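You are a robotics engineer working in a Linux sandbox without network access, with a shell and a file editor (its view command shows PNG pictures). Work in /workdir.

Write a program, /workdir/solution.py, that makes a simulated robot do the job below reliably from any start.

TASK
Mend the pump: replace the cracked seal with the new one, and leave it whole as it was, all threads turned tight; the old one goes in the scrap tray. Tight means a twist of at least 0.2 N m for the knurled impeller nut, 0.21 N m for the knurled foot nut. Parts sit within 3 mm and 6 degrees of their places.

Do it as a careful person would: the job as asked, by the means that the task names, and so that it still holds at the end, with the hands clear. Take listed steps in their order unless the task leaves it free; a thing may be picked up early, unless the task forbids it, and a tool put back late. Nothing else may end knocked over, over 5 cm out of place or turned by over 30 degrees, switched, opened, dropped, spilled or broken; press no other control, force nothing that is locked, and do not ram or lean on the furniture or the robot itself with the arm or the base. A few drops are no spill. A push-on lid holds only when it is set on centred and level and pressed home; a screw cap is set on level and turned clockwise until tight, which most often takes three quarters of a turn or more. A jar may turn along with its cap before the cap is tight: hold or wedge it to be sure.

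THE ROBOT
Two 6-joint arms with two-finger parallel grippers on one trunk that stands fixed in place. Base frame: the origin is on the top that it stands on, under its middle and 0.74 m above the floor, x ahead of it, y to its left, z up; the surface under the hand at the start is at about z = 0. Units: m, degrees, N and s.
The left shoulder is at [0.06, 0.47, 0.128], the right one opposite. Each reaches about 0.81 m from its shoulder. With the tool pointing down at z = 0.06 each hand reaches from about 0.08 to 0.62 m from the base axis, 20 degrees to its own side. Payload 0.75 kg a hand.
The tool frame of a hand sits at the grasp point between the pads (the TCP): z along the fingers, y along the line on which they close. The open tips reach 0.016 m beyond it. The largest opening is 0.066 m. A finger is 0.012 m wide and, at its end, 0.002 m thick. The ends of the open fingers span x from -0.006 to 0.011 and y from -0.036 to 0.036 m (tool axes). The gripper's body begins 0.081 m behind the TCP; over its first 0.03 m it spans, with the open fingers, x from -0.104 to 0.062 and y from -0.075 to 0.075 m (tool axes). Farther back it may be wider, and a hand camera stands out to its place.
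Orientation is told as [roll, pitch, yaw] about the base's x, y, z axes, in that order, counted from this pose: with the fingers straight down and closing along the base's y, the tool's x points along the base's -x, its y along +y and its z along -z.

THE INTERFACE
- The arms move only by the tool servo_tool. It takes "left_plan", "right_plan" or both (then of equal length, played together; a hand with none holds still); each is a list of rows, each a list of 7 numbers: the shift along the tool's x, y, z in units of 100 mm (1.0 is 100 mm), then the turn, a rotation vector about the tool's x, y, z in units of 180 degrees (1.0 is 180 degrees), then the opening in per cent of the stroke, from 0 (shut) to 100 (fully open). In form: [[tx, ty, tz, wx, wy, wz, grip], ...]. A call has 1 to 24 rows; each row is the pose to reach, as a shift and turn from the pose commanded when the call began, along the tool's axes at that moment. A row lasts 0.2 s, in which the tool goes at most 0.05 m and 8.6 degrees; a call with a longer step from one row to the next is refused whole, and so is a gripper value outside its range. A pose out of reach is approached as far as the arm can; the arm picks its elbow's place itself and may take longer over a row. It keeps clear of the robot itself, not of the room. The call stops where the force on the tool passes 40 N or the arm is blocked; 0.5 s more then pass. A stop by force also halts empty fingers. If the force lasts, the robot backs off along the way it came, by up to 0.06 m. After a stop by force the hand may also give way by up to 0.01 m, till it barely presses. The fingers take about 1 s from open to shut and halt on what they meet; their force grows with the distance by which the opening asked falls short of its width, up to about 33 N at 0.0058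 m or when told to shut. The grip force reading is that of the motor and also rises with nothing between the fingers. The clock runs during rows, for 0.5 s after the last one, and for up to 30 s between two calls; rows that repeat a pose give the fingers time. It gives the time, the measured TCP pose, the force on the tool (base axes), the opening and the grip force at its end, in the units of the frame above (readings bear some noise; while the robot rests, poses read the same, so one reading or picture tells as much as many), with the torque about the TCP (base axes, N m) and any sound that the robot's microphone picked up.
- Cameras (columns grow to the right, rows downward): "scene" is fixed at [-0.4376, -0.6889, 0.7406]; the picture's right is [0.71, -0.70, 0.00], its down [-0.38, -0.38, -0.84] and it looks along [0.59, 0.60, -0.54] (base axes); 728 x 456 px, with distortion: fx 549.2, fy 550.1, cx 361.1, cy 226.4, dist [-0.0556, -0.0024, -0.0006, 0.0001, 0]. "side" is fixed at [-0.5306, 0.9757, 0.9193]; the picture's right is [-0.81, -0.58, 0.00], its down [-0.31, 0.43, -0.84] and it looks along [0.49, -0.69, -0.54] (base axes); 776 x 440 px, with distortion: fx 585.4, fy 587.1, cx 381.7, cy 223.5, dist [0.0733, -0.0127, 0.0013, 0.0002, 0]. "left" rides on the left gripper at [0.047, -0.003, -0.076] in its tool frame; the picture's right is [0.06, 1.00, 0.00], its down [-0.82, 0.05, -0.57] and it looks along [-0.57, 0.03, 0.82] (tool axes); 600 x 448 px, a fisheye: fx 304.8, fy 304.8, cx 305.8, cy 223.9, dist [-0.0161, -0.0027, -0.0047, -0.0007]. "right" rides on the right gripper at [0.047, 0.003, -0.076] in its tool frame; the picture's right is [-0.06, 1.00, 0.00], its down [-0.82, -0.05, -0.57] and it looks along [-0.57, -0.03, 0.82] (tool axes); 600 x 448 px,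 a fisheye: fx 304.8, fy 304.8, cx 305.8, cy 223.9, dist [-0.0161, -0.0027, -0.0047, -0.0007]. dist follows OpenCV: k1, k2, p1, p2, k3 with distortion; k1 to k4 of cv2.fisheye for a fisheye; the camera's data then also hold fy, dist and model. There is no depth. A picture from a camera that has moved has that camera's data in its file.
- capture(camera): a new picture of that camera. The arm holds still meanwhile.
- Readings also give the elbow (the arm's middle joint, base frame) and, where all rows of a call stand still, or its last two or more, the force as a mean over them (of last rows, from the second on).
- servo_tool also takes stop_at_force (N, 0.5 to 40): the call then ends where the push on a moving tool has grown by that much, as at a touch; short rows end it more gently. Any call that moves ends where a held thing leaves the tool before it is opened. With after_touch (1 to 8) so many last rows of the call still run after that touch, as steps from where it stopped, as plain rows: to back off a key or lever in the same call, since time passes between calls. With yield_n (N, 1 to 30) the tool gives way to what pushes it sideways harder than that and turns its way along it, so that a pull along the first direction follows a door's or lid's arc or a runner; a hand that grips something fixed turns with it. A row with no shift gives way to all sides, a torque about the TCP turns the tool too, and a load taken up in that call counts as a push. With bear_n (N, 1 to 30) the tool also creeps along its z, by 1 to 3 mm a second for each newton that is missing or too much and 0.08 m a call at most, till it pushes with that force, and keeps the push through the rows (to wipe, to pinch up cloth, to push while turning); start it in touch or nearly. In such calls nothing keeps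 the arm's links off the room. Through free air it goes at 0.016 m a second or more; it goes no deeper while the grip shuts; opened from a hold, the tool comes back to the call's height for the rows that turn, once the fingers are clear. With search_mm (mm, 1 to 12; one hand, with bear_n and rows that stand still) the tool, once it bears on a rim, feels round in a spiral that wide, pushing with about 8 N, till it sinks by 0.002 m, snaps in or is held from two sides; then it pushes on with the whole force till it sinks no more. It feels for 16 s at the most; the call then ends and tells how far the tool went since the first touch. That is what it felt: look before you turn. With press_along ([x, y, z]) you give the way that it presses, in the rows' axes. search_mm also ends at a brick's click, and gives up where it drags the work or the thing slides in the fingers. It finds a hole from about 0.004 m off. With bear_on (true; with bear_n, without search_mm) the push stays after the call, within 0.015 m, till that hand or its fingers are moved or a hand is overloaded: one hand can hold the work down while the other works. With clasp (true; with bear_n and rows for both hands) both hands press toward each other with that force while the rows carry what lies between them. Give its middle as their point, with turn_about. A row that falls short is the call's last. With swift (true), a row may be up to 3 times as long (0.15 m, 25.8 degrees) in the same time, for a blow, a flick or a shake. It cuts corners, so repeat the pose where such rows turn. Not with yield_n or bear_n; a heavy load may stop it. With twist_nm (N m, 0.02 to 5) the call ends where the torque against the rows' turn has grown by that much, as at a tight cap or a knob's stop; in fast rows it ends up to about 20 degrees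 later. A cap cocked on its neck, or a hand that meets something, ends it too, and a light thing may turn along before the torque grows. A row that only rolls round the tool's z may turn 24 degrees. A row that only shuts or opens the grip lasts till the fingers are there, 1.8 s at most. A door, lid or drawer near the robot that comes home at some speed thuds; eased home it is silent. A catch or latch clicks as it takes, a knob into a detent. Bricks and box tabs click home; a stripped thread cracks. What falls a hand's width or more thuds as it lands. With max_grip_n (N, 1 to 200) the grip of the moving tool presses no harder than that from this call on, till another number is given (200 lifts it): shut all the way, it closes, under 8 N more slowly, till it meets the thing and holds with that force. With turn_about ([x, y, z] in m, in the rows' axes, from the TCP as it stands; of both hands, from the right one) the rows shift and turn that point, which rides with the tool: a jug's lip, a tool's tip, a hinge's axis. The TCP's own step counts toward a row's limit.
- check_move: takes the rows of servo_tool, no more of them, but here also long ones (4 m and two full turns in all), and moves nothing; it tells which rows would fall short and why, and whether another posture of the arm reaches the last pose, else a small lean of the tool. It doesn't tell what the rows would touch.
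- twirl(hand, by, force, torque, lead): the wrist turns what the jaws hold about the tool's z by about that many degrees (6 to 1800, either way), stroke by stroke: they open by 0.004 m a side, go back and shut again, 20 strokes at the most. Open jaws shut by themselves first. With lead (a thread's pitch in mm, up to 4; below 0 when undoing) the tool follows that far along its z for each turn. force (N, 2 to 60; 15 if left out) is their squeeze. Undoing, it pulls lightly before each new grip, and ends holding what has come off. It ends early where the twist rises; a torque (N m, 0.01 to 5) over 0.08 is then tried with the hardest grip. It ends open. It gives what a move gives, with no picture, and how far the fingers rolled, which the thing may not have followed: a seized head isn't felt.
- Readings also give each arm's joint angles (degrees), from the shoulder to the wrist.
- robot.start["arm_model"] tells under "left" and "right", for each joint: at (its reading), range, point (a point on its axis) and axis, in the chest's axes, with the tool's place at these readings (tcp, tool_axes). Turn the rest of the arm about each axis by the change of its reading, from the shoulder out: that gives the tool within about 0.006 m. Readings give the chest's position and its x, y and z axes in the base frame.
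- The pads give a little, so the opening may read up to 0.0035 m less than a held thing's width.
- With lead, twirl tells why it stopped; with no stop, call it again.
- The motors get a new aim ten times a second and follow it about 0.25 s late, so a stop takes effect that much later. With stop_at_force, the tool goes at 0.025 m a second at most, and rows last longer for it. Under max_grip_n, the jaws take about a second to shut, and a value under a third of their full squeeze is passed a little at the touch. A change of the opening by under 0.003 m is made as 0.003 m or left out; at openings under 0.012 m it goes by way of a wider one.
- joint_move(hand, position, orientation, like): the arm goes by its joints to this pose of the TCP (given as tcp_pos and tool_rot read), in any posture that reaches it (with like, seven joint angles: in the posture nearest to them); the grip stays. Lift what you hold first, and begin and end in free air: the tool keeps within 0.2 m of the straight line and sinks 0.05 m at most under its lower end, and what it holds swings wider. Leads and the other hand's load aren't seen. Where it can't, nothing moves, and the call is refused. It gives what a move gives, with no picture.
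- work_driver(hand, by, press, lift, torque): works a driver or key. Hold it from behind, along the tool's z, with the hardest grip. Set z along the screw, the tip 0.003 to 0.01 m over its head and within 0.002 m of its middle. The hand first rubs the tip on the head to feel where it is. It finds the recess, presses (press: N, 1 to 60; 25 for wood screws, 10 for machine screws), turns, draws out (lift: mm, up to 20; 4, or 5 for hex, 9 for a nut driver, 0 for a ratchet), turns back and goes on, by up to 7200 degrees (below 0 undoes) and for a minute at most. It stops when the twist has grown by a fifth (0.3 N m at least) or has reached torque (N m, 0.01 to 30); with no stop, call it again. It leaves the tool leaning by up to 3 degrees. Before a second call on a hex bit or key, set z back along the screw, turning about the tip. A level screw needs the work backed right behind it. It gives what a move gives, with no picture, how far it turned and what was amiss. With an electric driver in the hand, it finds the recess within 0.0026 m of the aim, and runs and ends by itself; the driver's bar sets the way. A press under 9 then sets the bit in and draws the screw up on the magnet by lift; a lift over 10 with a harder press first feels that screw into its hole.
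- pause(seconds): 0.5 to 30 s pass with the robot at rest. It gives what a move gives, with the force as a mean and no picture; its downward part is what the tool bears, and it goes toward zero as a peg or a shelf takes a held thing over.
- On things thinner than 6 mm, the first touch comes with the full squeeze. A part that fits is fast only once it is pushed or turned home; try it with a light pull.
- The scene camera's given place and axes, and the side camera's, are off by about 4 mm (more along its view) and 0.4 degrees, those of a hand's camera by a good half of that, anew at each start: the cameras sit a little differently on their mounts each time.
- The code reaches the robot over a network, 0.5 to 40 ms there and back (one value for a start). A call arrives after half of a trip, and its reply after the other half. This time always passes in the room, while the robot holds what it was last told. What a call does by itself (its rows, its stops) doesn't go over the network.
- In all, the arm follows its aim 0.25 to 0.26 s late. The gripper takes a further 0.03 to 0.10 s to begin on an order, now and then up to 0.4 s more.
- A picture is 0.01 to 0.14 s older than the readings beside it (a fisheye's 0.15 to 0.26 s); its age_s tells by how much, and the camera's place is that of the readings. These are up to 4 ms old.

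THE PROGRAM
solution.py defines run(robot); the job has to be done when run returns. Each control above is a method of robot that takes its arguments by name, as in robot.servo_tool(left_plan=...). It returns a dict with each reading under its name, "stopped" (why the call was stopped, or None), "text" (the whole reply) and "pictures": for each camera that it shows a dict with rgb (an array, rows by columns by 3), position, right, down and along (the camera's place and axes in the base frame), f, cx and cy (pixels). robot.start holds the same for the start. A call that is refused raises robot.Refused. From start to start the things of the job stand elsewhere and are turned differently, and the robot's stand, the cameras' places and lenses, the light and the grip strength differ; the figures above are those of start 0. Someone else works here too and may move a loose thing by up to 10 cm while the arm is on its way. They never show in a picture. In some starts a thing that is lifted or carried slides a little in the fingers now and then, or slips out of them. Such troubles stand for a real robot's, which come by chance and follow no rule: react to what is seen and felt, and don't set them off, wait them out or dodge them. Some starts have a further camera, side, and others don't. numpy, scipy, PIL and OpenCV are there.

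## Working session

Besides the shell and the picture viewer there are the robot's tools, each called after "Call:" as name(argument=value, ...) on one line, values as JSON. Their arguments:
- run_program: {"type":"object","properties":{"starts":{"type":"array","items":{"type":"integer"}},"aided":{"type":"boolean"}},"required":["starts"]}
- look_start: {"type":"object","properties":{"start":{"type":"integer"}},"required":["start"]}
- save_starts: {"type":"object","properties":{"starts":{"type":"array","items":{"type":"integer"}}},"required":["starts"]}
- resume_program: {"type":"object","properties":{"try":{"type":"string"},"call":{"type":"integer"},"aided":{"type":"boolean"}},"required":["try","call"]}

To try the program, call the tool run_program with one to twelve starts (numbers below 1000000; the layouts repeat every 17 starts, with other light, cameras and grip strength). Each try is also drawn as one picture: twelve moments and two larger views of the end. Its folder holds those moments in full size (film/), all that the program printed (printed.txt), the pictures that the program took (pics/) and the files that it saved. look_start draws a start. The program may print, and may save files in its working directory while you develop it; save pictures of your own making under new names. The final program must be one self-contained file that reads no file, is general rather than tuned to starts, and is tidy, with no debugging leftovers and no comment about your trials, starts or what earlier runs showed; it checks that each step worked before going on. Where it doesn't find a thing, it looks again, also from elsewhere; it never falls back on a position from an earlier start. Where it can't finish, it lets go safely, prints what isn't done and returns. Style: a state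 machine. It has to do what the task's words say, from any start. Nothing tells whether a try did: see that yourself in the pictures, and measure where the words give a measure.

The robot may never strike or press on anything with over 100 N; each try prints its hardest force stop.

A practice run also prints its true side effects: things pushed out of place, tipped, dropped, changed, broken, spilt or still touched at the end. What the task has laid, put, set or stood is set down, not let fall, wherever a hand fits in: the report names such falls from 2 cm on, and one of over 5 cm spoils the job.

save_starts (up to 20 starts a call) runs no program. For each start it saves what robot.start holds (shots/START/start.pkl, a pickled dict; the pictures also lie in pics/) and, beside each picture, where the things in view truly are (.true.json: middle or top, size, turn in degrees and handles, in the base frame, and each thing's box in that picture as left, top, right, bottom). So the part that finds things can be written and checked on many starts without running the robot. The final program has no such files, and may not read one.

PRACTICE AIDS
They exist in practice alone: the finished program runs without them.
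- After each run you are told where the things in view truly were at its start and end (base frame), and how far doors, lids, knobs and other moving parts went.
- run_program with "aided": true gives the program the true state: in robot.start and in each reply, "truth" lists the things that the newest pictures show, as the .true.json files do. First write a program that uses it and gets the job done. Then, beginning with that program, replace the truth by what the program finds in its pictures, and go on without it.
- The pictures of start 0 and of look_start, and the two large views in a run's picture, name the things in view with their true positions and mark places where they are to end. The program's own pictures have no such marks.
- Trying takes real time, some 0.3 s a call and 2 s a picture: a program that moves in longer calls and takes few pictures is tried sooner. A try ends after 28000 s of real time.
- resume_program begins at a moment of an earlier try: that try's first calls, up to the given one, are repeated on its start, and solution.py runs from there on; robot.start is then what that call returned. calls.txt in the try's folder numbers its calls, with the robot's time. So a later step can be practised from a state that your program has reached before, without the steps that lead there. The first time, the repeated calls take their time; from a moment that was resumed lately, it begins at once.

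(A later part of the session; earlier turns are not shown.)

```bash
cd /workdir && ls -la . src && cat src/10_geometry.py src/15_parts.py
```

```text
.:
total 164
drwxr-xr-x  8 agent agent 4096 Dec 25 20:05 .
drwxr-xr-x 22 root  root  4096 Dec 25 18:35 ..
-rw-r--r--  1 agent agent  892 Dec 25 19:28 b1.py
-rw-r--r--  1 agent agent 4203 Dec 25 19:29 b2.py
-rw-r--r--  1 agent agent  506 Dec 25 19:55 b3.py
-rw-r--r--  1 agent agent 1892 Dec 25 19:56 b4.py
-rw-r--r--  1 agent agent  990 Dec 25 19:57 b5.py
-rw-r--r--  1 agent agent 1842 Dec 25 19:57 b6.py
-rw-r--r--  1 agent agent 1529 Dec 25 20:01 b7.py
-rw-r--r--  1 agent agent 1761 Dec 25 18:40 base.py
-rw-r--r--  1 agent agent 2757 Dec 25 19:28 bun.py
-rw-r--r--  1 agent agent 1106 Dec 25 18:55 dev.py
-rw-r--r--  1 agent agent 1073 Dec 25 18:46 e1.py
-rw-r--r--  1 agent agent 3994 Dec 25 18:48 e2.pkl
-rw-r--r--  1 agent agent 1916 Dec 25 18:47 e2.py
-rw-r--r--  1 agent agent  923 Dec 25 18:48 e3.py
-rw-r--r--  1 agent agent  658 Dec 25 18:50 e4.py
-rw-r--r--  1 agent agent 2900 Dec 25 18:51 e5.py
-rw-r--r--  1 agent agent  978 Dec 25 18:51 e6.py
-rw-r--r--  1 agent agent  154 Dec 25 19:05 e7.py
-rw-r--r--  1 agent agent 4105 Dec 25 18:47 fit.py
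-rw-r--r--  1 agent agent  835 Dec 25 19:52 h1.py
-rw-r--r--  1 agent agent 1335 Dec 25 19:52 h2.py
-rw-r--r--  1 agent agent  918 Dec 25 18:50 kin.py
-rw-r--r--  1 agent agent  161 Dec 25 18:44 ld.py
-rw-r--r--  1 agent agent  778 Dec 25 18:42 mont.py
drwxr-xr-x  2 agent agent 4096 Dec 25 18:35 pics
drwxr-xr-x 18 agent agent 4096 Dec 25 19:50 runs
-rw-r--r--  1 agent agent  329 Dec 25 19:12 sh.py
drwxr-xr-x 19 agent agent 4096 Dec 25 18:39 shots
-rw-r--r--  1 agent agent  457 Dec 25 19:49 solution.py
drwxr-xr-x  2 agent agent 4096 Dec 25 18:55 src
drwxr-xr-x  3 agent agent 4096 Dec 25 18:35 start0
-rw-r--r--  1 agent agent  876 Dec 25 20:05 t1.py
-rw-r--r--  1 agent agent 1476 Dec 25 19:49 top.py
drwxr-xr-x  2 agent agent 4096 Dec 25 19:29 v
-rw-r--r--  1 agent agent 5917 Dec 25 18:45 vis.py
-rw-r--r--  1 agent agent 3853 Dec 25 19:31 xp.py

src:
total 52
drwxr-xr-x 2 agent agent  4096 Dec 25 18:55 .
drwxr-xr-x 8 agent agent  4096 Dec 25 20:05 ..
-rw-r--r-- 1 agent agent  7580 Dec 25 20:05 10_geometry.py
-rw-r--r-- 1 agent agent  5677 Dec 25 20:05 15_parts.py
-rw-r--r-- 1 agent agent 11559 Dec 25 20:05 20_vision.py
-rw-r--r-- 1 agent agent 12874 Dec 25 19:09 30_arm.py
from dataclasses import dataclass
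from enum import Enum, auto
from functools import cached_property
from itertools import product

import cv2
import numpy as np
from scipy.spatial.transform import Rotation

MM = 0.001
DEG = np.pi / 180
DOWN = np.diag([-1.0, 1.0, -1.0])


# ---------------------------------------------------------------- poses

def rotation(vector):
    return cv2.Rodrigues(np.array(vector, float))[0]


def rotation_vector(matrix):
    return Rotation.from_matrix(matrix).as_rotvec()


def pose(turn=np.eye(3), place=(0, 0, 0)):
    result = np.eye(4)
    result[:3, :3], result[:3, 3] = turn, place
    return result


def shift(x=0.0, y=0.0, z=0.0):
    return pose(place=(x, y, z))


def upright(place, yaw=0.0):
    return pose(rotation((0, 0, yaw)), place)


def pointing_down(place, yaw, pitch=0.0):
    """Tool pose with the fingers down, leaning by pitch about the line on which they close."""
    return pose(rotation((0, 0, yaw)) @ rotation((0, pitch, 0)) @ DOWN, place)


def inverse(frame):
    return pose(frame[:3, :3].T, -frame[:3, :3].T @ frame[:3, 3])


def carry(frame, points):
    return np.asarray(points, float) @ frame[:3, :3].T + frame[:3, 3]


def from_twist(twist):
    return pose(rotation(twist[3:]), twist[:3])


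def to_twist(frame):
    return np.r_[frame[:3, 3], rotation_vector(frame[:3, :3])]


def difference(goal, now):
    """Shift and turn, in world axes, that take one pose to another."""
    return np.r_[goal[:3, 3] - now[:3, 3], rotation_vector(goal[:3, :3] @ now[:3, :3].T)]


def yaw_of(frame):
    """Heading of a frame's y axis, which is level in upright things and in a leaning tool alike."""
    return np.arctan2(-frame[0, 1], frame[1, 1])


def tilt_of(frame):
    return np.arccos(min(abs(frame[2, 2]), 1.0))


def wrap(angle, period=2 * np.pi):
    return (angle + period / 2) % period - period / 2


def spread(millimetres, degrees):
    """Covariance of a twist from its standard deviations."""
    return np.diag(np.r_[np.ones(3) * millimetres * MM, np.ones(3) * degrees * DEG] ** 2 + 1e-14)


def slope(function, size, step=1e-5):
    """Value and Jacobian of a function at zero."""
    value = function(np.zeros(size))
    return value, np.stack([(function(axis * step) - value) / step for axis in np.eye(size)], -1)


# ---------------------------------------------------------------- models

class Shape:
    """Model of a thing in millimetres: solids that hide what is behind them, and edges that show.

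    tubes: (x, y, z0, z1, radius, bore); boxes: (x0, x1, y0, y1, z0, z1); rings: (x, y, z, radius);
    lines: (from, to); flanks: (x, y, z0, z1, radius), the outline of a round side.
    """

    def __init__(self, tubes=(), boxes=(), rings=(), lines=(), flanks=(), pitch=3.0):
        self.tubes = np.reshape(tubes, (-1, 6)) * MM
        self.boxes = np.reshape(boxes, (-1, 6)) * MM
        self.flanks = np.reshape(flanks, (-1, 5)) * MM
        points, tangents = [np.zeros((0, 3))], [np.zeros((0, 3))]
        for x, y, z, radius in rings:
            count = int(round(26 * np.sqrt(radius) / pitch))
            angle = (np.arange(count) + 0.5) * 2 * np.pi / count
            points.append(np.c_[x + radius * np.cos(angle), y + radius * np.sin(angle), np.full(count, z)])
            tangents.append(np.c_[-np.sin(angle), np.cos(angle), np.zeros(count)])
        for first, last in lines:
            span = np.subtract(last, first)
            count = max(2, int(round(5 * np.sqrt(np.linalg.norm(span)) / pitch)))
            points.append(first + np.outer((np.arange(count) + 0.5) / count, span))
            tangents.append(np.tile(span / np.linalg.norm(span), (count, 1)))
        self.points, self.tangents = np.vstack(points) * MM, np.vstack(tangents)

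    def edges(self, eye):
        points, tangents = [self.points], [self.tangents]
        for x, y, z0, z1, radius in self.flanks:
            away = eye[:2] - (x, y)
            half = np.arccos(min(radius / np.linalg.norm(away), 1.0))
            for angle in np.arctan2(away[1], away[0]) + np.array([-half, half]):
                points.append([(x + radius * np.cos(angle), y + radius * np.sin(angle), z)
                               for z in np.linspace(z0, z1, 6)[1:-1]])
                tangents.append([(0, 0, 1)] * 4)
        return np.vstack(points), np.vstack(tangents)

    def hides(self, eye, points, skin=0.4 * MM):
        sight = points - eye
        sight = np.where(np.abs(sight) < 1e-9, 1e-9, sight)
        hidden = np.zeros(len(points), bool)
        for x, y, z0, z1, radius, bore in self.tubes:
            ends = (np.array([[z0 + skin], [z1 - skin]]) - eye[2]) / sight[:, 2]
            enter, leave = np.maximum(ends.min(0), 0), np.minimum(ends.max(0), 1)
            away = eye[:2] - (x, y)
            nearest = np.clip(-(sight[:, :2] @ away) / (sight[:, :2] ** 2).sum(1), enter, leave)
            off = np.linalg.norm(away + sight[:, :2] * np.stack([nearest, enter, leave])[..., None], axis=2)
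            hidden |= (leave > enter) & (off[0] < radius - skin) & (off.max(0) > (bore and bore + skin))
        for box in self.boxes:
            low, high = (box[::2] + skin - eye) / sight, (box[1::2] - skin - eye) / sight
            hidden |= np.minimum(np.maximum(low, high).min(1), 1) > np.maximum(np.minimum(low, high).max(1), 0)
        return hidden

    def distance(self, points):
        """How far each point is from the solids; below zero inside them."""
        x, y, z0, z1, radius, bore = self.tubes.T
        off, height = np.hypot(points[:, :1] - x, points[:, 1:2] - y), points[:, 2:]
        tubes = np.stack([np.maximum(off - radius, np.where(bore > 0, bore - off, -1)),
                          np.maximum(z0 - height, height - z1), np.full(off.shape, -1.0)], -1)
        boxes = np.maximum(self.boxes[:, ::2] - points[:, None], points[:, None] - self.boxes[:, 1::2])
        beyond = np.concatenate([tubes, boxes], 1)
        return (np.linalg.norm(np.maximum(beyond, 0), axis=2) + np.minimum(beyond.max(2), 0)).min(1)

    @cached_property
    def bounds(self):
        """Lowest and highest corner of the box round the solids."""
        x, y, z0, z1, radius, _ = self.tubes.T
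        corners = np.vstack([np.c_[x - radius, y - radius, z0], np.c_[x + radius, y + radius, z1],
                             self.boxes[:, ::2], self.boxes[:, 1::2]])
        return corners.min(0), corners.max(0)

    @cached_property
    def cloud(self):
        """Points on the round solids' rims and end faces, close enough that no pin passes between them."""
        points = []
        for x, y, z0, z1, radius, _ in self.tubes:
            for ring in np.arange(radius, 0, -0.014):
                angles = np.linspace(0, 2 * np.pi, int(450 * ring) + 6, endpoint=False)
                points += [(x + ring * np.cos(angle), y + ring * np.sin(angle), z)
                           for angle in angles for z in ((z0, z1) if ring == radius else (z0,))]
        return np.array(points)


def room(balls, solids, enough=0.04):
    """Free space round each (x, y, z, radius) ball among (shape, pose) solids, counted up to enough."""
    free = np.full(len(balls), enough)
    for shape, place in solids:
        local = carry(inverse(place), balls[:, :3])
        low, high = shape.bounds
        near = np.maximum(low - local, local - high).max(1) - balls[:, 3] < enough
        if near.any():
            free[near] = np.minimum(free[near], shape.distance(local[near]) - balls[near, 3])
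    return free


def as_balls(points, radius=0.0):
    return np.c_[points, np.full(len(points), radius)]


def arc(x, y, z, radius, first, last, pieces):
    angles = np.linspace(first, last, pieces + 1) * DEG
    corners = np.c_[x + radius * np.cos(angles), y + radius * np.sin(angles), np.full(pieces + 1, z)]
    return list(zip(corners, corners[1:]))


def rectangle(x, y, z):
    corners = [(x, y, z), (-x, y, z), (-x, -y, z), (x, -y, z)]
    return list(zip(corners, corners[1:] + corners[:1]))


def ears(z, half_width, root, neck, back):
    """Outline of the two ears that go round the studs."""
    sides = [((x * half_width, y * root, z), (x * half_width, y * neck, z)) for x in (1, -1) for y in (1, -1)]
    return sides + arc(0, STUD, z, 11.2, -back, 180 + back, 7) + arc(0, -STUD, z, 11.2, 180 - back, 360 + back, 7)


STUD = 66
STUDS = (STUD, -STUD)
BODY = Shape(
    boxes=[(-70.5, 70.5, -85.5, 85.5, 0, 5.5), (50, 78, -13, 13, 95, 121), (-11, 11, -64, 64, 6, 55),
           (-11, 11, 46, 77, 112, 124), (-11, 11, -77, -46, 112, 124)],
    tubes=[(0, 0, 91.5, 124, 52, 44), (0, 0, 91, 96, 52, 0), (0, 0, 50, 91.5, 47.5, 0), (0, 0, 5, 50, 51, 0),
           (0, 0, 96, 145, 4.8, 0), *[(0, y, 124, 158, 3.6, 0) for y in STUDS]],
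    lines=rectangle(70.5, 85.5, 0) + rectangle(70.5, 85.5, 5.5),
    rings=[(0, 0, 91.5, 52), *[(x, y, 7.5, 7) for x in (57.5, -57.5) for y in (72.5, -72.5)],
           *[(0, y, 158, 3.5) for y in STUDS]],
    flanks=[(0, 0, 92, 124, 52), (0, 0, 135, 145, 4), *[(0, y, 130, 158, 3.5) for y in STUDS]])
VOLUTE = Shape(rings=[(0, 0, 123.9, 52), (0, 0, 123.9, 43.9), (0, 0, 96, 43.8)], lines=ears(123.9, 11, 53, STUD, 0),
               pitch=2.5)
LEAD = Shape(boxes=[(88, 121, -101, -60, 0, 24), (99, 109, -62, -28, 0, 14), (50, 92, -16, -3, 0, 26),
                    (86, 105, -32, -6, 0, 18)])
SEAL = Shape(tubes=[(0, 0, 0, 14, 15, 5.5)], rings=[(0, 0, 13.8, 15), (0, 0, 13.8, 5.5), (0, 0, 0, 15)], pitch=2)
IMPELLER = Shape(tubes=[(0, 0, 0, 3.3, 38.2, 5.4), (0, 0, 0, 24, 11.3, 5.4)],
                 rings=[(0, 0, 3.2, 38.2), (0, 0, 24, 11.3), (0, 0, 24, 5.4)], flanks=[(0, 0, 12, 24, 11.3)], pitch=2)
IMPELLER_NUT = Shape(tubes=[(0, 0, 0, 13, 13.1, 0), (0, 0, 0, 14, 12.1, 0)],
                     rings=[(0, 0, 14, 12.1), (0, 0, 13, 13.1), (0, 0, 0, 13.1)], pitch=2)
PLATE = Shape(
    tubes=[(0, 0, 0, 6.1, 52, 16.8), (0, 0, 0, 20.2, 22.6, 16.8), *[(0, y, 0, 6.1, 11.2, 4.5) for y in STUDS]],
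    boxes=[(-10.8, 10.8, 50, 61, 0, 6.1), (-10.8, 10.8, -61, -50, 0, 6.1)],
    rings=[(0, 0, 20.2, 22.6), (0, 0, 20.2, 16.8), *[(0, y, 6.1, 4.5) for y in STUDS]],
    lines=arc(0, 0, 6.1, 52.1, -75, 75, 16) + arc(0, 0, 6.1, 52.1, 105, 255, 16) + ears(6.1, 10.8, 53, STUD, 0))
SPACER = Shape(tubes=[(0, 0, 0, 14, 9.1, 5.2)], rings=[(0, 0, 14.1, 9.1), (0, 0, 14.1, 5.2), (0, 0, 0, 9.1)],
               flanks=[(0, 0, 0, 14, 9.1)], pitch=2)
STRAINER = Shape(
    tubes=[(0, 0, 0, 24, 46, 0), (0, 0, 24, 40.6, 14.7, 0), *[(0, y, 14, 18.3, 11.2, 4.6) for y in STUDS]],
    boxes=[(-9, 9, 44, 61, 14, 18.3), (-9, 9, -61, -44, 14, 18.3)],
    rings=[(0, 0, 24, 46), (0, 0, 40.6, 14.7), (0, 0, 0, 45.9), *[(0, y, 18.3, 4.6) for y in STUDS]],
    lines=ears(18.3, 9.1, 48, 58, 30), flanks=[(0, 0, 25, 39, 14.7)])
FOOT_NUT = Shape(tubes=[(0, 0, 14, 26, 14, 0), (0, 0, 14, 27.3, 12.7, 0), (0, 0, 0, 14, 8.8, 0)],
                 rings=[(0, 0, 27.3, 12.7), (0, 0, 26, 14.05), (0, 0, 14, 14.05), (0, 0, 0, 8.8)],
                 flanks=[(0, 0, 0, 14, 8.8)], pitch=2)
TRAY = Shape(boxes=[(-93, 93, -68, 68, 0, 8), (-93, 93, -68, -58, 0, 44), (-93, 93, 58, 68, 0, 44),
                    (-93, -83, -68, 68, 0, 44), (83, 93, -68, 68, 0, 44)],
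             lines=rectangle(83, 58.5, 44) + rectangle(82.5, 57.5, 8) + rectangle(93, 68, 42), pitch=2)
LEAFLET_FOOT = Shape(boxes=[(-212, 212, -97, 97, 0, 4)])
LEAFLET_BOARD = Shape(boxes=[(-212, 212, 0, 304, -30, 0)], lines=[(np.add(a, (0, 152, 0)), np.add(b, (0, 152, 0)))
                                                                  for a, b in rectangle(211.5, 151.5, 0)], pitch=1.5)
LEAFLET_LEAN = pose(rotation((60.3 * DEG, 0, 0)), (0, -0.095, 0.002))
LEAFLET_PRINT = (".+..................",
                 "....................",
                 ".+#+....+...........",
                 ".###..++++.+#+..+++.",
                 "..++.+++++.+++.++++.",
                 "..+.................",
                 "..#+...+...+#...++..",
                 ".+#+..+++..++...++..",
                 "....+...............",
                 "....##.......++#....",
                 "...+##+......###....",
                 "....+#.......###....")
ROBOT = [(Shape(tubes=[(0, 0, 0, 55, 48, 0), (0, 0, 0, 105, 36, 0)]), np.eye(4)),
         (Shape(tubes=[(0, 0, 0, 600, 22, 0)]), pose(rotation((0, -18 * DEG, 0)), (0.014, 0, 0.05))),
         *[(Shape(tubes=[(0, 0, 0, 25, 112, 0), (0, 0, 0, 160, 65, 0)], boxes=[(-220, 0, -55, 55, 0, 70)]),
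            shift(0.06, y)) for y in (0.47, -0.47)]]

PUMP_MARKS = [*[(0, y, 170, "orange", 3) for y in STUDS], (70, 0, 110, "cyan", 1),
              *[(x, y, 110, "cyan", 0.7) for (x, y, _), _ in arc(0, 0, 0, 48, 22, 382, 8)],
              *[(x, y, 154, "dark", 0.5) for x in (24, -24) for y in (24, -24)], (104, -80, 15, "dark", 1.5)]
TRAY_MARKS = [*[(x, y, 25, "red", 1) for x in (-80, -40, 0, 40, 80) for y in (-55, 0, 55)],
              *[(x, y, 25, "red", -0.7) for x in (-70, 0, 70) for y in (-88, 88)],
              *[(x, y, 25, "red", -0.7) for x in (-113, 113) for y in (-45, 0, 45)]]
LEAFLET_MARKS = [(*carry(LEAFLET_LEAN, ((column - 9.5) * 0.021, (11.5 - row) * 0.0252, 0)) / MM, "ink",
                  {".": -0.4, "+": 0.8, "#": 1.8}[ink])
                 for row, line in enumerate(LEAFLET_PRINT) for column, ink in enumerate(line)]
```

```bash
cd /workdir && cat src/20_vision.py
```

```text
# ---------------------------------------------------------------- seeing

@dataclass
class Fit:
    """Where a model lies in a picture: the motion that puts it there, and how well the edges bear it out."""
    motion: np.ndarray
    twist: np.ndarray
    information: np.ndarray
    count: int
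    support: float


class View:
    """A picture with its lens, its camera's pose and a mask of the pixels that show the room."""

    def __init__(self, picture):
        self.rgb = picture["rgb"]
        self.focal = np.array([picture["f"], picture.get("fy", picture["f"])])
        self.centre = np.array([picture["cx"], picture["cy"]])
        self.dist = np.array(picture.get("dist", [0] * 5), float)
        self.fisheye = picture.get("model") == "fisheye"
        left, _, right = np.linalg.svd(np.c_[picture["right"], picture["down"], picture["along"]])
        self.pose = pose(left @ right, picture["position"])
        self.smooth = cv2.GaussianBlur(self.rgb.astype(np.float32), (0, 0), 0.7)
        self.clear = np.ones(self.rgb.shape[:2], np.uint8)
        self.hand, self.opening = None, 0.0
        if self.fisheye:
            rows, columns = np.indices(self.clear.shape)
            self.clear[np.hypot(columns - self.centre[0], rows - self.centre[1]) > self.focal[0]] = 0
        wide = cv2.GaussianBlur(self.smooth, (0, 0), 1.1)
        gx, gy = cv2.Sobel(wide, cv2.CV_32F, 1, 0) / 8, cv2.Sobel(wide, cv2.CV_32F, 0, 1) / 8
        xx, xy, yy = (gx * gx).sum(2), (gx * gy).sum(2), (gy * gy).sum(2)
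        self.grain = np.stack([xx - yy, 2 * xy], -1) / (xx + yy + 20)[..., None]

    def _lens(self, rays):
        k = self.dist
        if self.fisheye:
            off = np.hypot(rays[..., 0], rays[..., 1]) + 1e-12
            angle = np.arctan2(off, rays[..., 2])
            a2 = np.minimum(angle ** 2, 1.7)
            return rays[..., :2] * (angle * (1 + a2 * (k[0] + a2 * (k[1] + a2 * (k[2] + a2 * k[3])))) / off)[..., None]
        depth = np.maximum(rays[..., 2], 1e-3)
        x, y = rays[..., 0] / depth, rays[..., 1] / depth
        r2 = np.minimum(x * x + y * y, 1.5)
        gain = 1 + r2 * (k[0] + r2 * (k[1] + r2 * k[4]))
        return np.stack([x * gain + 2 * k[2] * x * y + k[3] * (r2 + 2 * x * x),
                         y * gain + 2 * k[3] * x * y + k[2] * (r2 + 2 * y * y)], -1)

    def project(self, points):
        return self._lens(carry(inverse(self.pose), points)) * self.focal + self.centre

    def rays(self, pixels):
        wanted = (np.asarray(pixels, float) - self.centre) / self.focal
        guess = wanted
        for _ in range(8):
            angle = np.linalg.norm(guess, axis=-1, keepdims=True) + 1e-12
            rays = np.concatenate([guess * np.sin(angle) / angle, np.cos(angle)] if self.fisheye
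                                  else [guess, np.ones_like(angle)], -1)
            guess = guess + wanted - self._lens(rays)
        return rays / np.linalg.norm(rays, axis=-1, keepdims=True) @ self.pose[:3, :3].T

    def on_level(self, pixels, height):
        rays, eye = self.rays(pixels), self.pose[:3, 3]
        return eye + rays * ((height - eye[2]) / np.minimum(rays[..., 2], -1e-3))[..., None]

    def sample(self, image, pixels, border=cv2.BORDER_CONSTANT):
        grid = np.float32(pixels if pixels.ndim == 3 else pixels[None])
        values = cv2.remap(image, grid[..., 0], grid[..., 1], cv2.INTER_LINEAR, borderMode=border)
        return values if pixels.ndim == 3 else values[0]

    def shows(self, points, solids=()):
        """Which points are in the picture and not behind a finger or one of the (shape, pose) solids."""
        flat = np.reshape(points, (-1, 3))
        column, row = np.round(self.project(flat)).astype(int).T
        height, width = self.clear.shape
        shown = (column > 2) & (column < width - 3) & (row > 2) & (row < height - 3)
        between = np.zeros(len(flat), bool)
        if self.hand is not None:
            between = np.abs(carry(inverse(self.hand), flat)[:, 1]) < self.opening / 2 + 1.2 * MM
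        shown[shown] = (self.clear[row[shown], column[shown]] > 0) | between[shown]
        for shape, place in solids:
            back = inverse(place)
            shown[shown] = ~shape.hides(carry(back, self.pose[:3, 3]), carry(back, flat[shown]))
        return shown.reshape(np.shape(points)[:-1])

    def colour_at(self, points):
        return np.median(self.sample(self.smooth, self.project(points), cv2.BORDER_REPLICATE), 0)

    def likeness(self, look):
        """How much each pixel has one of the looks by which things are first found."""
        hue, saturation, value = cv2.split(cv2.cvtColor(self.smooth / 255, cv2.COLOR_RGB2HSV))
        grey = self.smooth.mean(2) / 255
        if look == "ink":
            paper = cv2.morphologyEx(grey, cv2.MORPH_CLOSE, np.ones((61 if self.fisheye else 25,) * 2))
            ink = np.clip(1 - grey / (paper + 1e-3), 0, 0.5)
            strength = 2 * (ink - 0.12) * (paper > np.median(grey[self.clear > 0]))
        elif look == "dark":
            strength = np.clip(2.5 - 3 * value / np.median(value[self.clear > 0]), 0, 1)
        else:
            middle, width = {"orange": (24, 12), "cyan": (197, 14), "red": (0, 12)}[look]
            strength = (np.abs(wrap(hue - middle, 360)) < width) * np.clip(4 * saturation - 1.4, 0, 1) * (value > 0.12)
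        return cv2.GaussianBlur(np.float32(strength * self.clear), (0, 0), 2.0 if self.fisheye else 1.0)

    def outline(self, things, others=()):
        """The edge points of (shape, pose) things that show, with their pixels and normals."""
        points, ahead = [], []
        for shape, place in things:
            local, tangents = shape.edges(carry(inverse(place), self.pose[:3, 3]))
            points.append(carry(place, local))
            ahead.append(carry(place, local + 0.1 * MM * tangents))
        points, ahead = np.vstack(points), np.vstack(ahead)
        shown = self.shows(points, [*things, *others])
        pixels = self.project(points[shown])
        along = self.project(ahead[shown]) - pixels
        along /= np.linalg.norm(along, axis=1, keepdims=True) + 1e-12
        return points[shown], pixels, np.c_[along[:, 1], -along[:, 0]]

    def edges_near(self, pixels, normals, reach):
        """Offset along each normal to the likeliest edge within reach, and its weight."""
        steps = np.arange(-reach - 1, reach + 1.01, 0.5)
        across = pixels[:, None] + normals[:, None] * steps[:, None]
        along = np.c_[-normals[:, 1], normals[:, 0]][:, None]
        colour = sum(self.sample(self.smooth, across + side * along, cv2.BORDER_REPLICATE) for side in (-1.2, 0, 1.2))
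        change = np.linalg.norm(colour[:, 2:] - colour[:, :-2], axis=2) / 3
        before, here, after, steps = change[:, :-2], change[:, 1:-1], change[:, 2:], steps[2:-2]
        peak = (here >= before) & (here > after) & (here > 3)
        score = peak * np.sqrt(np.minimum(here, 40)) * np.exp(-0.7 * (steps / reach) ** 2)
        best = np.arange(len(score)), score.argmax(1)
        fraction = (before - after)[best] / np.minimum((before - 2 * here + after)[best], -1e-6)
        return steps[best[1]] + 0.25 * fraction * peak[best], peak[best] * np.minimum(here[best] / 15, 1)

    def _slide(self, pixels, normals, reach):
        """How well an outline lines up with the picture's edges at each shift of up to reach pixels."""
        grain = np.pad(self.grain, ((reach, reach), (reach, reach), (0, 0)))
        score = np.zeros((2 * reach + 1,) * 2, np.float32)
        for (column, row), (a, b) in zip(np.round(pixels).astype(int), normals):
            window = grain[row:row + 2 * reach + 1, column:column + 2 * reach + 1]
            score += window[..., 0] * (a * a - b * b) + window[..., 1] * (2 * a * b)
        return score

    def fit(self, things, frame, doubt, others=(), guesses=(np.zeros(6),), search=0):
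        """Move the things rigidly, by a twist of frame with covariance doubt, onto the picture's edges.

        It begins from the best of the guessed twists, each slid over the picture by up to search pixels.
        """
        back, prior = inverse(frame), np.linalg.inv(doubt)

        def motion(twist):
            return frame @ from_twist(twist) @ back

        def outline(twist):
            points, pixels, normals = self.outline([(shape, motion(twist) @ at) for shape, at in things], others)
            return carry(inverse(motion(twist)), points), pixels, normals

        best, twist = -np.inf, np.zeros(6)
        for guess in guesses:
            points, pixels, normals = outline(guess)
            if len(points) < 8:
                continue
            score = self._slide(pixels, normals, search)
            if score.max() > best:
                best = score.max()
                slid = np.array(np.unravel_index(score.argmax(), score.shape))[::-1] - search
                _, rate = slope(lambda step: self.project(carry(motion(guess + step), points)).mean(0), 6)
                twist = guess + doubt @ rate.T @ np.linalg.solve(rate @ doubt @ rate.T + 0.01 * np.eye(2), slid)
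        for reach in (7, 5, 3.5, 2.5, 2, 2):
            points, pixels, normals = outline(twist)
            if len(points) < 8:
                return Fit(np.eye(4), np.zeros(6), np.zeros((6, 6)), 0, 0.0)
            offsets, strength = self.edges_near(pixels, normals, reach)
            found = pixels + normals * offsets[:, None]
            miss, rate = slope(lambda step: ((self.project(carry(motion(twist + step), points)) - found)
                                             * normals).sum(1), 6)
            step = np.zeros(6)
            for _ in range(4):
                weight = strength / (1 + ((miss + rate @ step) / (0.35 * reach)) ** 2) ** 2
                information = rate.T @ (rate * weight[:, None])
                step = -np.linalg.solve(information + prior, rate.T @ (weight * miss) + prior @ twist)
            twist = twist + step
        support = np.mean((np.abs(miss + rate @ step) < 1) & (strength > 0))
        return Fit(motion(twist), twist, information, len(points), float(support))


CELL = 0.005
PLAN = np.stack(np.meshgrid(np.arange(-0.2, 0.9, CELL), np.arange(-0.75, 0.75, CELL), indexing="ij"), -1)


def at_height(cells, height):
    return np.concatenate([cells, np.full((*cells.shape[:-1], 1), height)], -1)


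def match(views, marks, allowed):
    """The upright pose, among the allowed cells of the plan, at which the views best show the marks; and its score.

    A mark is (x, y, z, look, weight). A score of 1 is all that one view can give.
    """
    looks = {look: [view.likeness(look) for view in views] for look in {mark[3] for mark in marks}}
    margin, maps = 50, {}
    for z, look in {mark[2:4] for mark in marks}:
        seen = sum(view.sample(image, view.project(at_height(PLAN, z * MM))) for view, image in zip(views, looks[look]))
        maps[z, look] = np.pad(seen, margin)
    best, found = -np.inf, None
    for yaw in np.arange(0, 360, 4) * DEG:
        steps = np.round(carry(upright((0, 0, 0), yaw), [mark[:3] for mark in marks])[:, :2] * MM / CELL).astype(int)
        score = np.zeros(PLAN.shape[:2], np.float32)
        for (i, j), (_, _, z, look, weight) in zip(steps + margin, marks):
            score += weight * maps[z, look][i:i + score.shape[0], j:j + score.shape[1]]
        score[~allowed] = -np.inf
        if score.max() > best:
            best, found = score.max(), upright((*PLAN[np.unravel_index(score.argmax(), score.shape)], 0), yaw)
    return found, best / sum(max(mark[4], 0) for mark in marks)
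```

```bash
cd /workdir && cat src/30_arm.py
```

```text
# ---------------------------------------------------------------- the arms

STROKE = 0.066
JOINTS = [0, 1, 3, 4, 5, 6]
FRICTION_BAND = np.array([0.17, 0.55, 0.48, 0.22, 0.22, 0.2]) * DEG


def finger_edges(opening):
    """The straight edges of both fingers' outlines, in the tool frame."""
    near, far, back, inner = (8.43, 0.48, 17.49), (-1.52, 0.07, 16.51), (14.57, 15.82, -15), (-22.04, 5.76, -40)
    return Shape(pitch=1.8, lines=[[(x, side * (y + opening / MM / 2), z) for x, y, z in edge]
                                   for edge in ((near, far), (near, back), (far, inner)) for side in (1, -1)])


FINGER_BLOCKS = ([(9.5, -1, 19), (-2.5, -1, 18), (16, 17, -15), (-22, 5, -40), (-32, 7, -66), (-30, 30, -66)],
                 [(15, 10, -15), (17, 24, -22), (22, 30, -38), (20, 45, -60), (-10, 60, -76), (-30, 8, -66)])


class Arm:
    """One arm: its true pose, learnt from what its camera sees, and moves that allow for its joints' friction.

    The unknowns are six joint offsets, the camera's seat on the hand and the stand's place in the room.
    """

    def __init__(self, robot, side):
        self.robot, self.side = robot, side
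        model, chest = robot.start["arm_model"][side], np.array(robot.start["chest position"])
        self.zero = np.array(model["at"])[JOINTS] * DEG
        self.limits = np.array(model["range"])[JOINTS] * DEG
        self.pivots = np.array(model["point"])[JOINTS] + chest
        self.axes = np.array(model["axis"])[JOINTS]
        self.axes /= np.linalg.norm(self.axes, axis=1, keepdims=True)
        self.home = pose(Rotation.from_matrix(np.transpose(model["tool_axes"])).as_matrix(), model["tcp"] + chest)
        self.errors = np.zeros(17)
        self.doubt = np.diag(np.r_[np.array([1, 1, 1, 3, 3, 3]) * DEG, [1.5 * MM] * 3, [0.25 * DEG] * 3,
                                   10 * MM, 10 * MM, 1.5 * MM, 2 * DEG, 1e-6] ** 2)
        self._note(robot.start)
        self.seat = inverse(self.forward(self.angles)[0]) @ View(robot.start["pictures"][side]).pose
        self.aim, self.lag, self.heading = self.angles.copy(), np.zeros(6), np.zeros(6)
        self.learnt_at = self.angles.copy()
        self.grip = 100.0

    def forward(self, angles):
        """Tool pose, joint axes and pivots at these joint angles."""
        frame, axes, pivots = np.eye(4), [], []
        for axis, pivot, angle in zip(self.axes, self.pivots, angles - self.zero):
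            axes.append(frame[:3, :3] @ axis)
            pivots.append(carry(frame, pivot))
            turn = rotation(axis * angle)
            frame = frame @ pose(turn, pivot - turn @ pivot)
        return frame @ self.home, np.array(axes), np.array(pivots)

    def solve(self, goal, angles):
        """Joint angles that reach the goal, or None."""
        for _ in range(40):
            tool, axes, pivots = self.forward(angles)
            miss = difference(goal, tool)
            if np.abs(miss).max() < 1e-6:
                return angles
            rate = np.c_[np.cross(axes, tool[:3, 3] - pivots), axes].T
            step = np.linalg.solve(rate.T @ rate + 1e-7 * np.eye(6), rate.T @ miss)
            angles = angles + step * min(1.0, 0.4 / np.abs(step).max())
        return None

    def _note(self, reply):
        def read(name):
            return np.array(reply[f"{self.side}_{name}"], float)

        self.stopped, self.force, self.torque = reply.get("stopped"), read("contact_force"), read("torque")
        self.opening = float(read("grip_width"))
        self.text = reply["text"]
        turn = Rotation.from_euler("xyz", read("tool_rot"), degrees=True).as_matrix() @ DOWN
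        coarse = read("joint angles")[JOINTS] * DEG
        fine = self.solve(pose(turn, read("tcp_pos")), coarse)
        self.angles = coarse if fine is None else fine

    def _stand(self, errors):
        return upright(errors[12:15], errors[15])

    def _tool(self, errors):
        return self._stand(errors) @ self.forward(self.angles + errors[:6])[0]

    def _camera(self, errors):
        return self._tool(errors) @ self.seat @ from_twist(errors[6:12])

    @property
    def tool(self):
        return self._tool(self.errors)

    def angles_for(self, goal):
        """Joint readings at which the tool is truly at the goal, or None if it is out of reach."""
        goal = inverse(self._stand(self.errors)) @ goal
        away = goal[:2, 3] - self.pivots[0, :2]
        waist = np.arctan2(away[1], away[0]) * self.axes[0, 2]
        seed = np.array([waist, 0, 90 * DEG, 0, 90 * DEG, 0])
        seed[5] = wrap(yaw_of(self.forward(seed)[0]) - yaw_of(goal)) * -np.sign(self.axes[5, 2])
        angles = self.solve(goal, seed)
        if angles is None:
            return None
        angles = wrap(angles) - self.errors[:6]
        inside = (angles > self.limits[:, 0] + 3 * DEG) & (angles < self.limits[:, 1] - 3 * DEG)
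        return angles if inside.all() else None

    # -- moving

    def _play(self, angles, rest=0, pace=1.0, **options):
        """Take the aim to these joint angles along a straight line."""
        first, last = self.forward(self.aim)[0], self.forward(angles)[0]
        turns = [self.forward(self.aim + part * (angles - self.aim))[0][:3, :3] for part in np.linspace(0, 1, 9)]
        turn = sum(np.linalg.norm(rotation_vector(a.T @ b)) for a, b in zip(turns, turns[1:]))
        count = int(max(np.linalg.norm(last[:3, 3] - first[:3, 3]) / 0.04, turn / (7.5 * DEG)) / pace) + 1
        path = [pose(self.forward(self.aim + part * (angles - self.aim))[0][:3, :3],
                     first[:3, 3] + part * (last[:3, 3] - first[:3, 3])) for part in np.arange(1, count + 1) / count]
        path += [last] * rest
        for begin in range(0, len(path), 24):
            rows = [to_twist(inverse(first) @ step) / np.repeat([0.1, np.pi], 3) for step in path[begin:begin + 24]]
            plan = [[*map(float, row), self.grip] for row in rows]
            self._note(self.robot.servo_tool(**{f"{self.side}_plan": plan}, **options))
            if self.stopped:
                break
            first = path[begin:begin + 24][-1]
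        self.aim = angles
        if self.stopped:
            self.forget_aim()

    def forget_aim(self):
        """After a call that set the aim by itself: count from where the arm now is."""
        self.aim, self.heading = self.angles.copy(), np.zeros(6)

    def _drive(self, target, free=True, **options):
        """Move to these joint angles, each joint aimed past its own by its friction band."""
        before, need = self.angles, target - self.angles
        way = np.sign(need) * (np.abs(need) > 0.04 * DEG)
        slack = FRICTION_BAND * np.where((way == self.heading) | (np.abs(need) > DEG), 1, 0.6)
        self._play(np.where(way == 0, self.aim, target + self.lag + way * slack), **options)
        if free and not self.stopped:
            slid = way * (self.angles - before) > 0.12 * DEG
            self.heading = np.where(slid, way, self.heading)
            self.lag = np.where(slid, self.aim - self.angles - way * FRICTION_BAND,
                                self.lag + 0.7 * way * np.clip(way * (target - self.angles), 0, FRICTION_BAND))
        return not self.stopped

    def move(self, goal, **options):
        target = self.angles_for(goal)
        if target is None:
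            raise Trouble(f"the {self.side} arm does not reach {np.round(goal[:3, 3], 3)}")
        return self._drive(target, **options)

    def settle(self, goal, across=0.4 * MM, along=1.5 * MM, turn=0.8 * DEG, tries=6):
        """Move until the tool is within these bounds of the goal; the light wrist joints do the last bit."""
        for attempt in range(tries + 1):
            miss = difference(goal, self.tool)
            near = abs(miss[2]) < along and np.linalg.norm(miss[3:]) < turn
            if near and np.hypot(*miss[:2]) < across:
                return True
            if attempt == tries:
                return False
            if (near or attempt >= max(tries - 2, 2)) and np.hypot(*miss[:2]) < 3 * MM:
                tool, axes, pivots = self.forward(self.angles)
                rate = np.c_[np.cross(axes, tool[:3, 3] - pivots), axes].T
                self._drive(self.angles + np.r_[0, 0, 0, np.linalg.solve(rate[[0, 1, 5], 3:], miss[[0, 1, 5]])], rest=1)
            else:
                self.move(goal, rest=1)

    def lean(self, offset, **options):
        """Shift the aim itself: against something firm, each millimetre adds about 3 N."""
        aim = self.solve(shift(*offset) @ self.forward(self.aim)[0], self.aim)
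        if aim is not None:
            self._play(aim, **options)

    def roll(self, angle, sink=0.0, step=23 * DEG, before=(), after=(), **options):
        """Roll about the fingers' axis while sinking along it; before and after list openings to pass through."""
        count = int(abs(angle) / step) + 1
        rows = []
        for opening in before:
            self.grip = 100 * opening / STROKE
            rows.append([0.0] * 6 + [self.grip])
        for part in np.arange(1, count + 1) / count:
            rows.append([0.0, 0.0, float(10 * sink * part), 0.0, 0.0, float(angle * part / np.pi), self.grip])
        for opening in after:
            self.grip = 100 * opening / STROKE
            rows.append(rows[-1][:6] + [self.grip])
        self._note(self.robot.servo_tool(**{f"{self.side}_plan": rows}, **options))
        rolled = self.aim + np.r_[np.zeros(5), angle * np.sign(self.axes[5] @ self.home[:3, 2])]
        aim = self.solve(self.forward(rolled)[0] @ shift(z=sink), rolled)
        if self.stopped or aim is None:
            self.forget_aim()
        else:
            self.aim = aim

    def set_opening(self, opening, **options):
        self.grip = float(np.clip(100 * opening / STROKE, 0, 100))
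        self._play(self.aim, rest=1, **options)

    def wait(self, seconds=0.5):
        self._note(self.robot.pause(seconds=seconds))

    # -- seeing

    def look(self):
        """A picture from the hand at rest, with the camera's true pose and the fingers masked."""
        self.wait()
        view = View(self.robot.capture(camera=self.side)["pictures"][self.side])
        fine = self.solve(view.pose @ inverse(self.seat), self.angles)
        self.angles = self.angles if fine is None else fine
        view.pose = self._camera(self.errors)
        for block in FINGER_BLOCKS:
            corners = np.array(block) * MM + (0, self.opening / 2, 0)
            points = np.vstack([corners + part * (np.roll(corners, skip, 0) - corners)
                                for part in (0, 0.25, 0.5, 0.75) for skip in (1, 2, 3)])
            for side in (1, -1):
                hull = cv2.convexHull(np.int32(view.project(carry(self.tool, points * (1, side, 1)))))
                cv2.fillPoly(view.clear, [hull], 0)
        view.clear = cv2.erode(view.clear, np.ones((5, 5), np.uint8))
        return view

    def _learn(self, view, relative, noise, things, least, **options):
        """Kalman update from things whose pose in the camera is the function relative of the unknowns."""
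        now = relative(self.errors)
        _, rate = slope(lambda step: to_twist(inverse(now) @ relative(self.errors + step)), len(self.errors))
        expected = rate @ self.doubt @ rate.T + noise
        fit = view.fit(things, view.pose @ now, expected, **options)
        if fit.support < least or fit.count < 25:
            return fit, False
        gain = self.doubt @ rate.T @ np.linalg.inv(expected)
        self.errors = self.errors + gain @ fit.twist
        self.doubt = self.doubt - gain @ (expected - np.linalg.inv(np.linalg.inv(expected) + fit.information)) @ gain.T
        view.pose = self._camera(self.errors)
        return fit, True

    def learn_seat(self):
        """Find how the camera sits on the hand from the outline of the fingers."""
        view = self.look()
        view.clear[:] = 1
        guesses = [np.array([0, 0, depth * MM, 0, 0, 0]) for depth in (-3, 0, 3)]
        return self._learn(view, lambda errors: inverse(self.seat @ from_twist(errors[6:12])), spread(0.1, 0.05),
                           [(finger_edges(self.opening), self.tool)], 0.7, guesses=guesses, search=16)

    def learn_place(self, view, things, others=(), search=8):
        """Correct the arm's pose from things that stand fixed."""
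        travel = min(np.linalg.norm((self.angles - self.learnt_at)[:5]) / (30 * DEG), 1.0)
        self.doubt[:6, :6] += np.eye(6) * travel * (0.12 * DEG) ** 2
        self.learnt_at = self.angles.copy()
        frame = things[0][1] @ shift(z=0.12)
        guesses = [np.array([0, 0, 0, 0, 0, turn * DEG]) for turn in ((-6, -3, 0, 3, 6) if search > 20 else (0,))]
        return self._learn(view, lambda errors: inverse(self._camera(errors)) @ frame, spread(0.15, 0.08),
                           things, 0.55, others=others, guesses=guesses, search=search)
```

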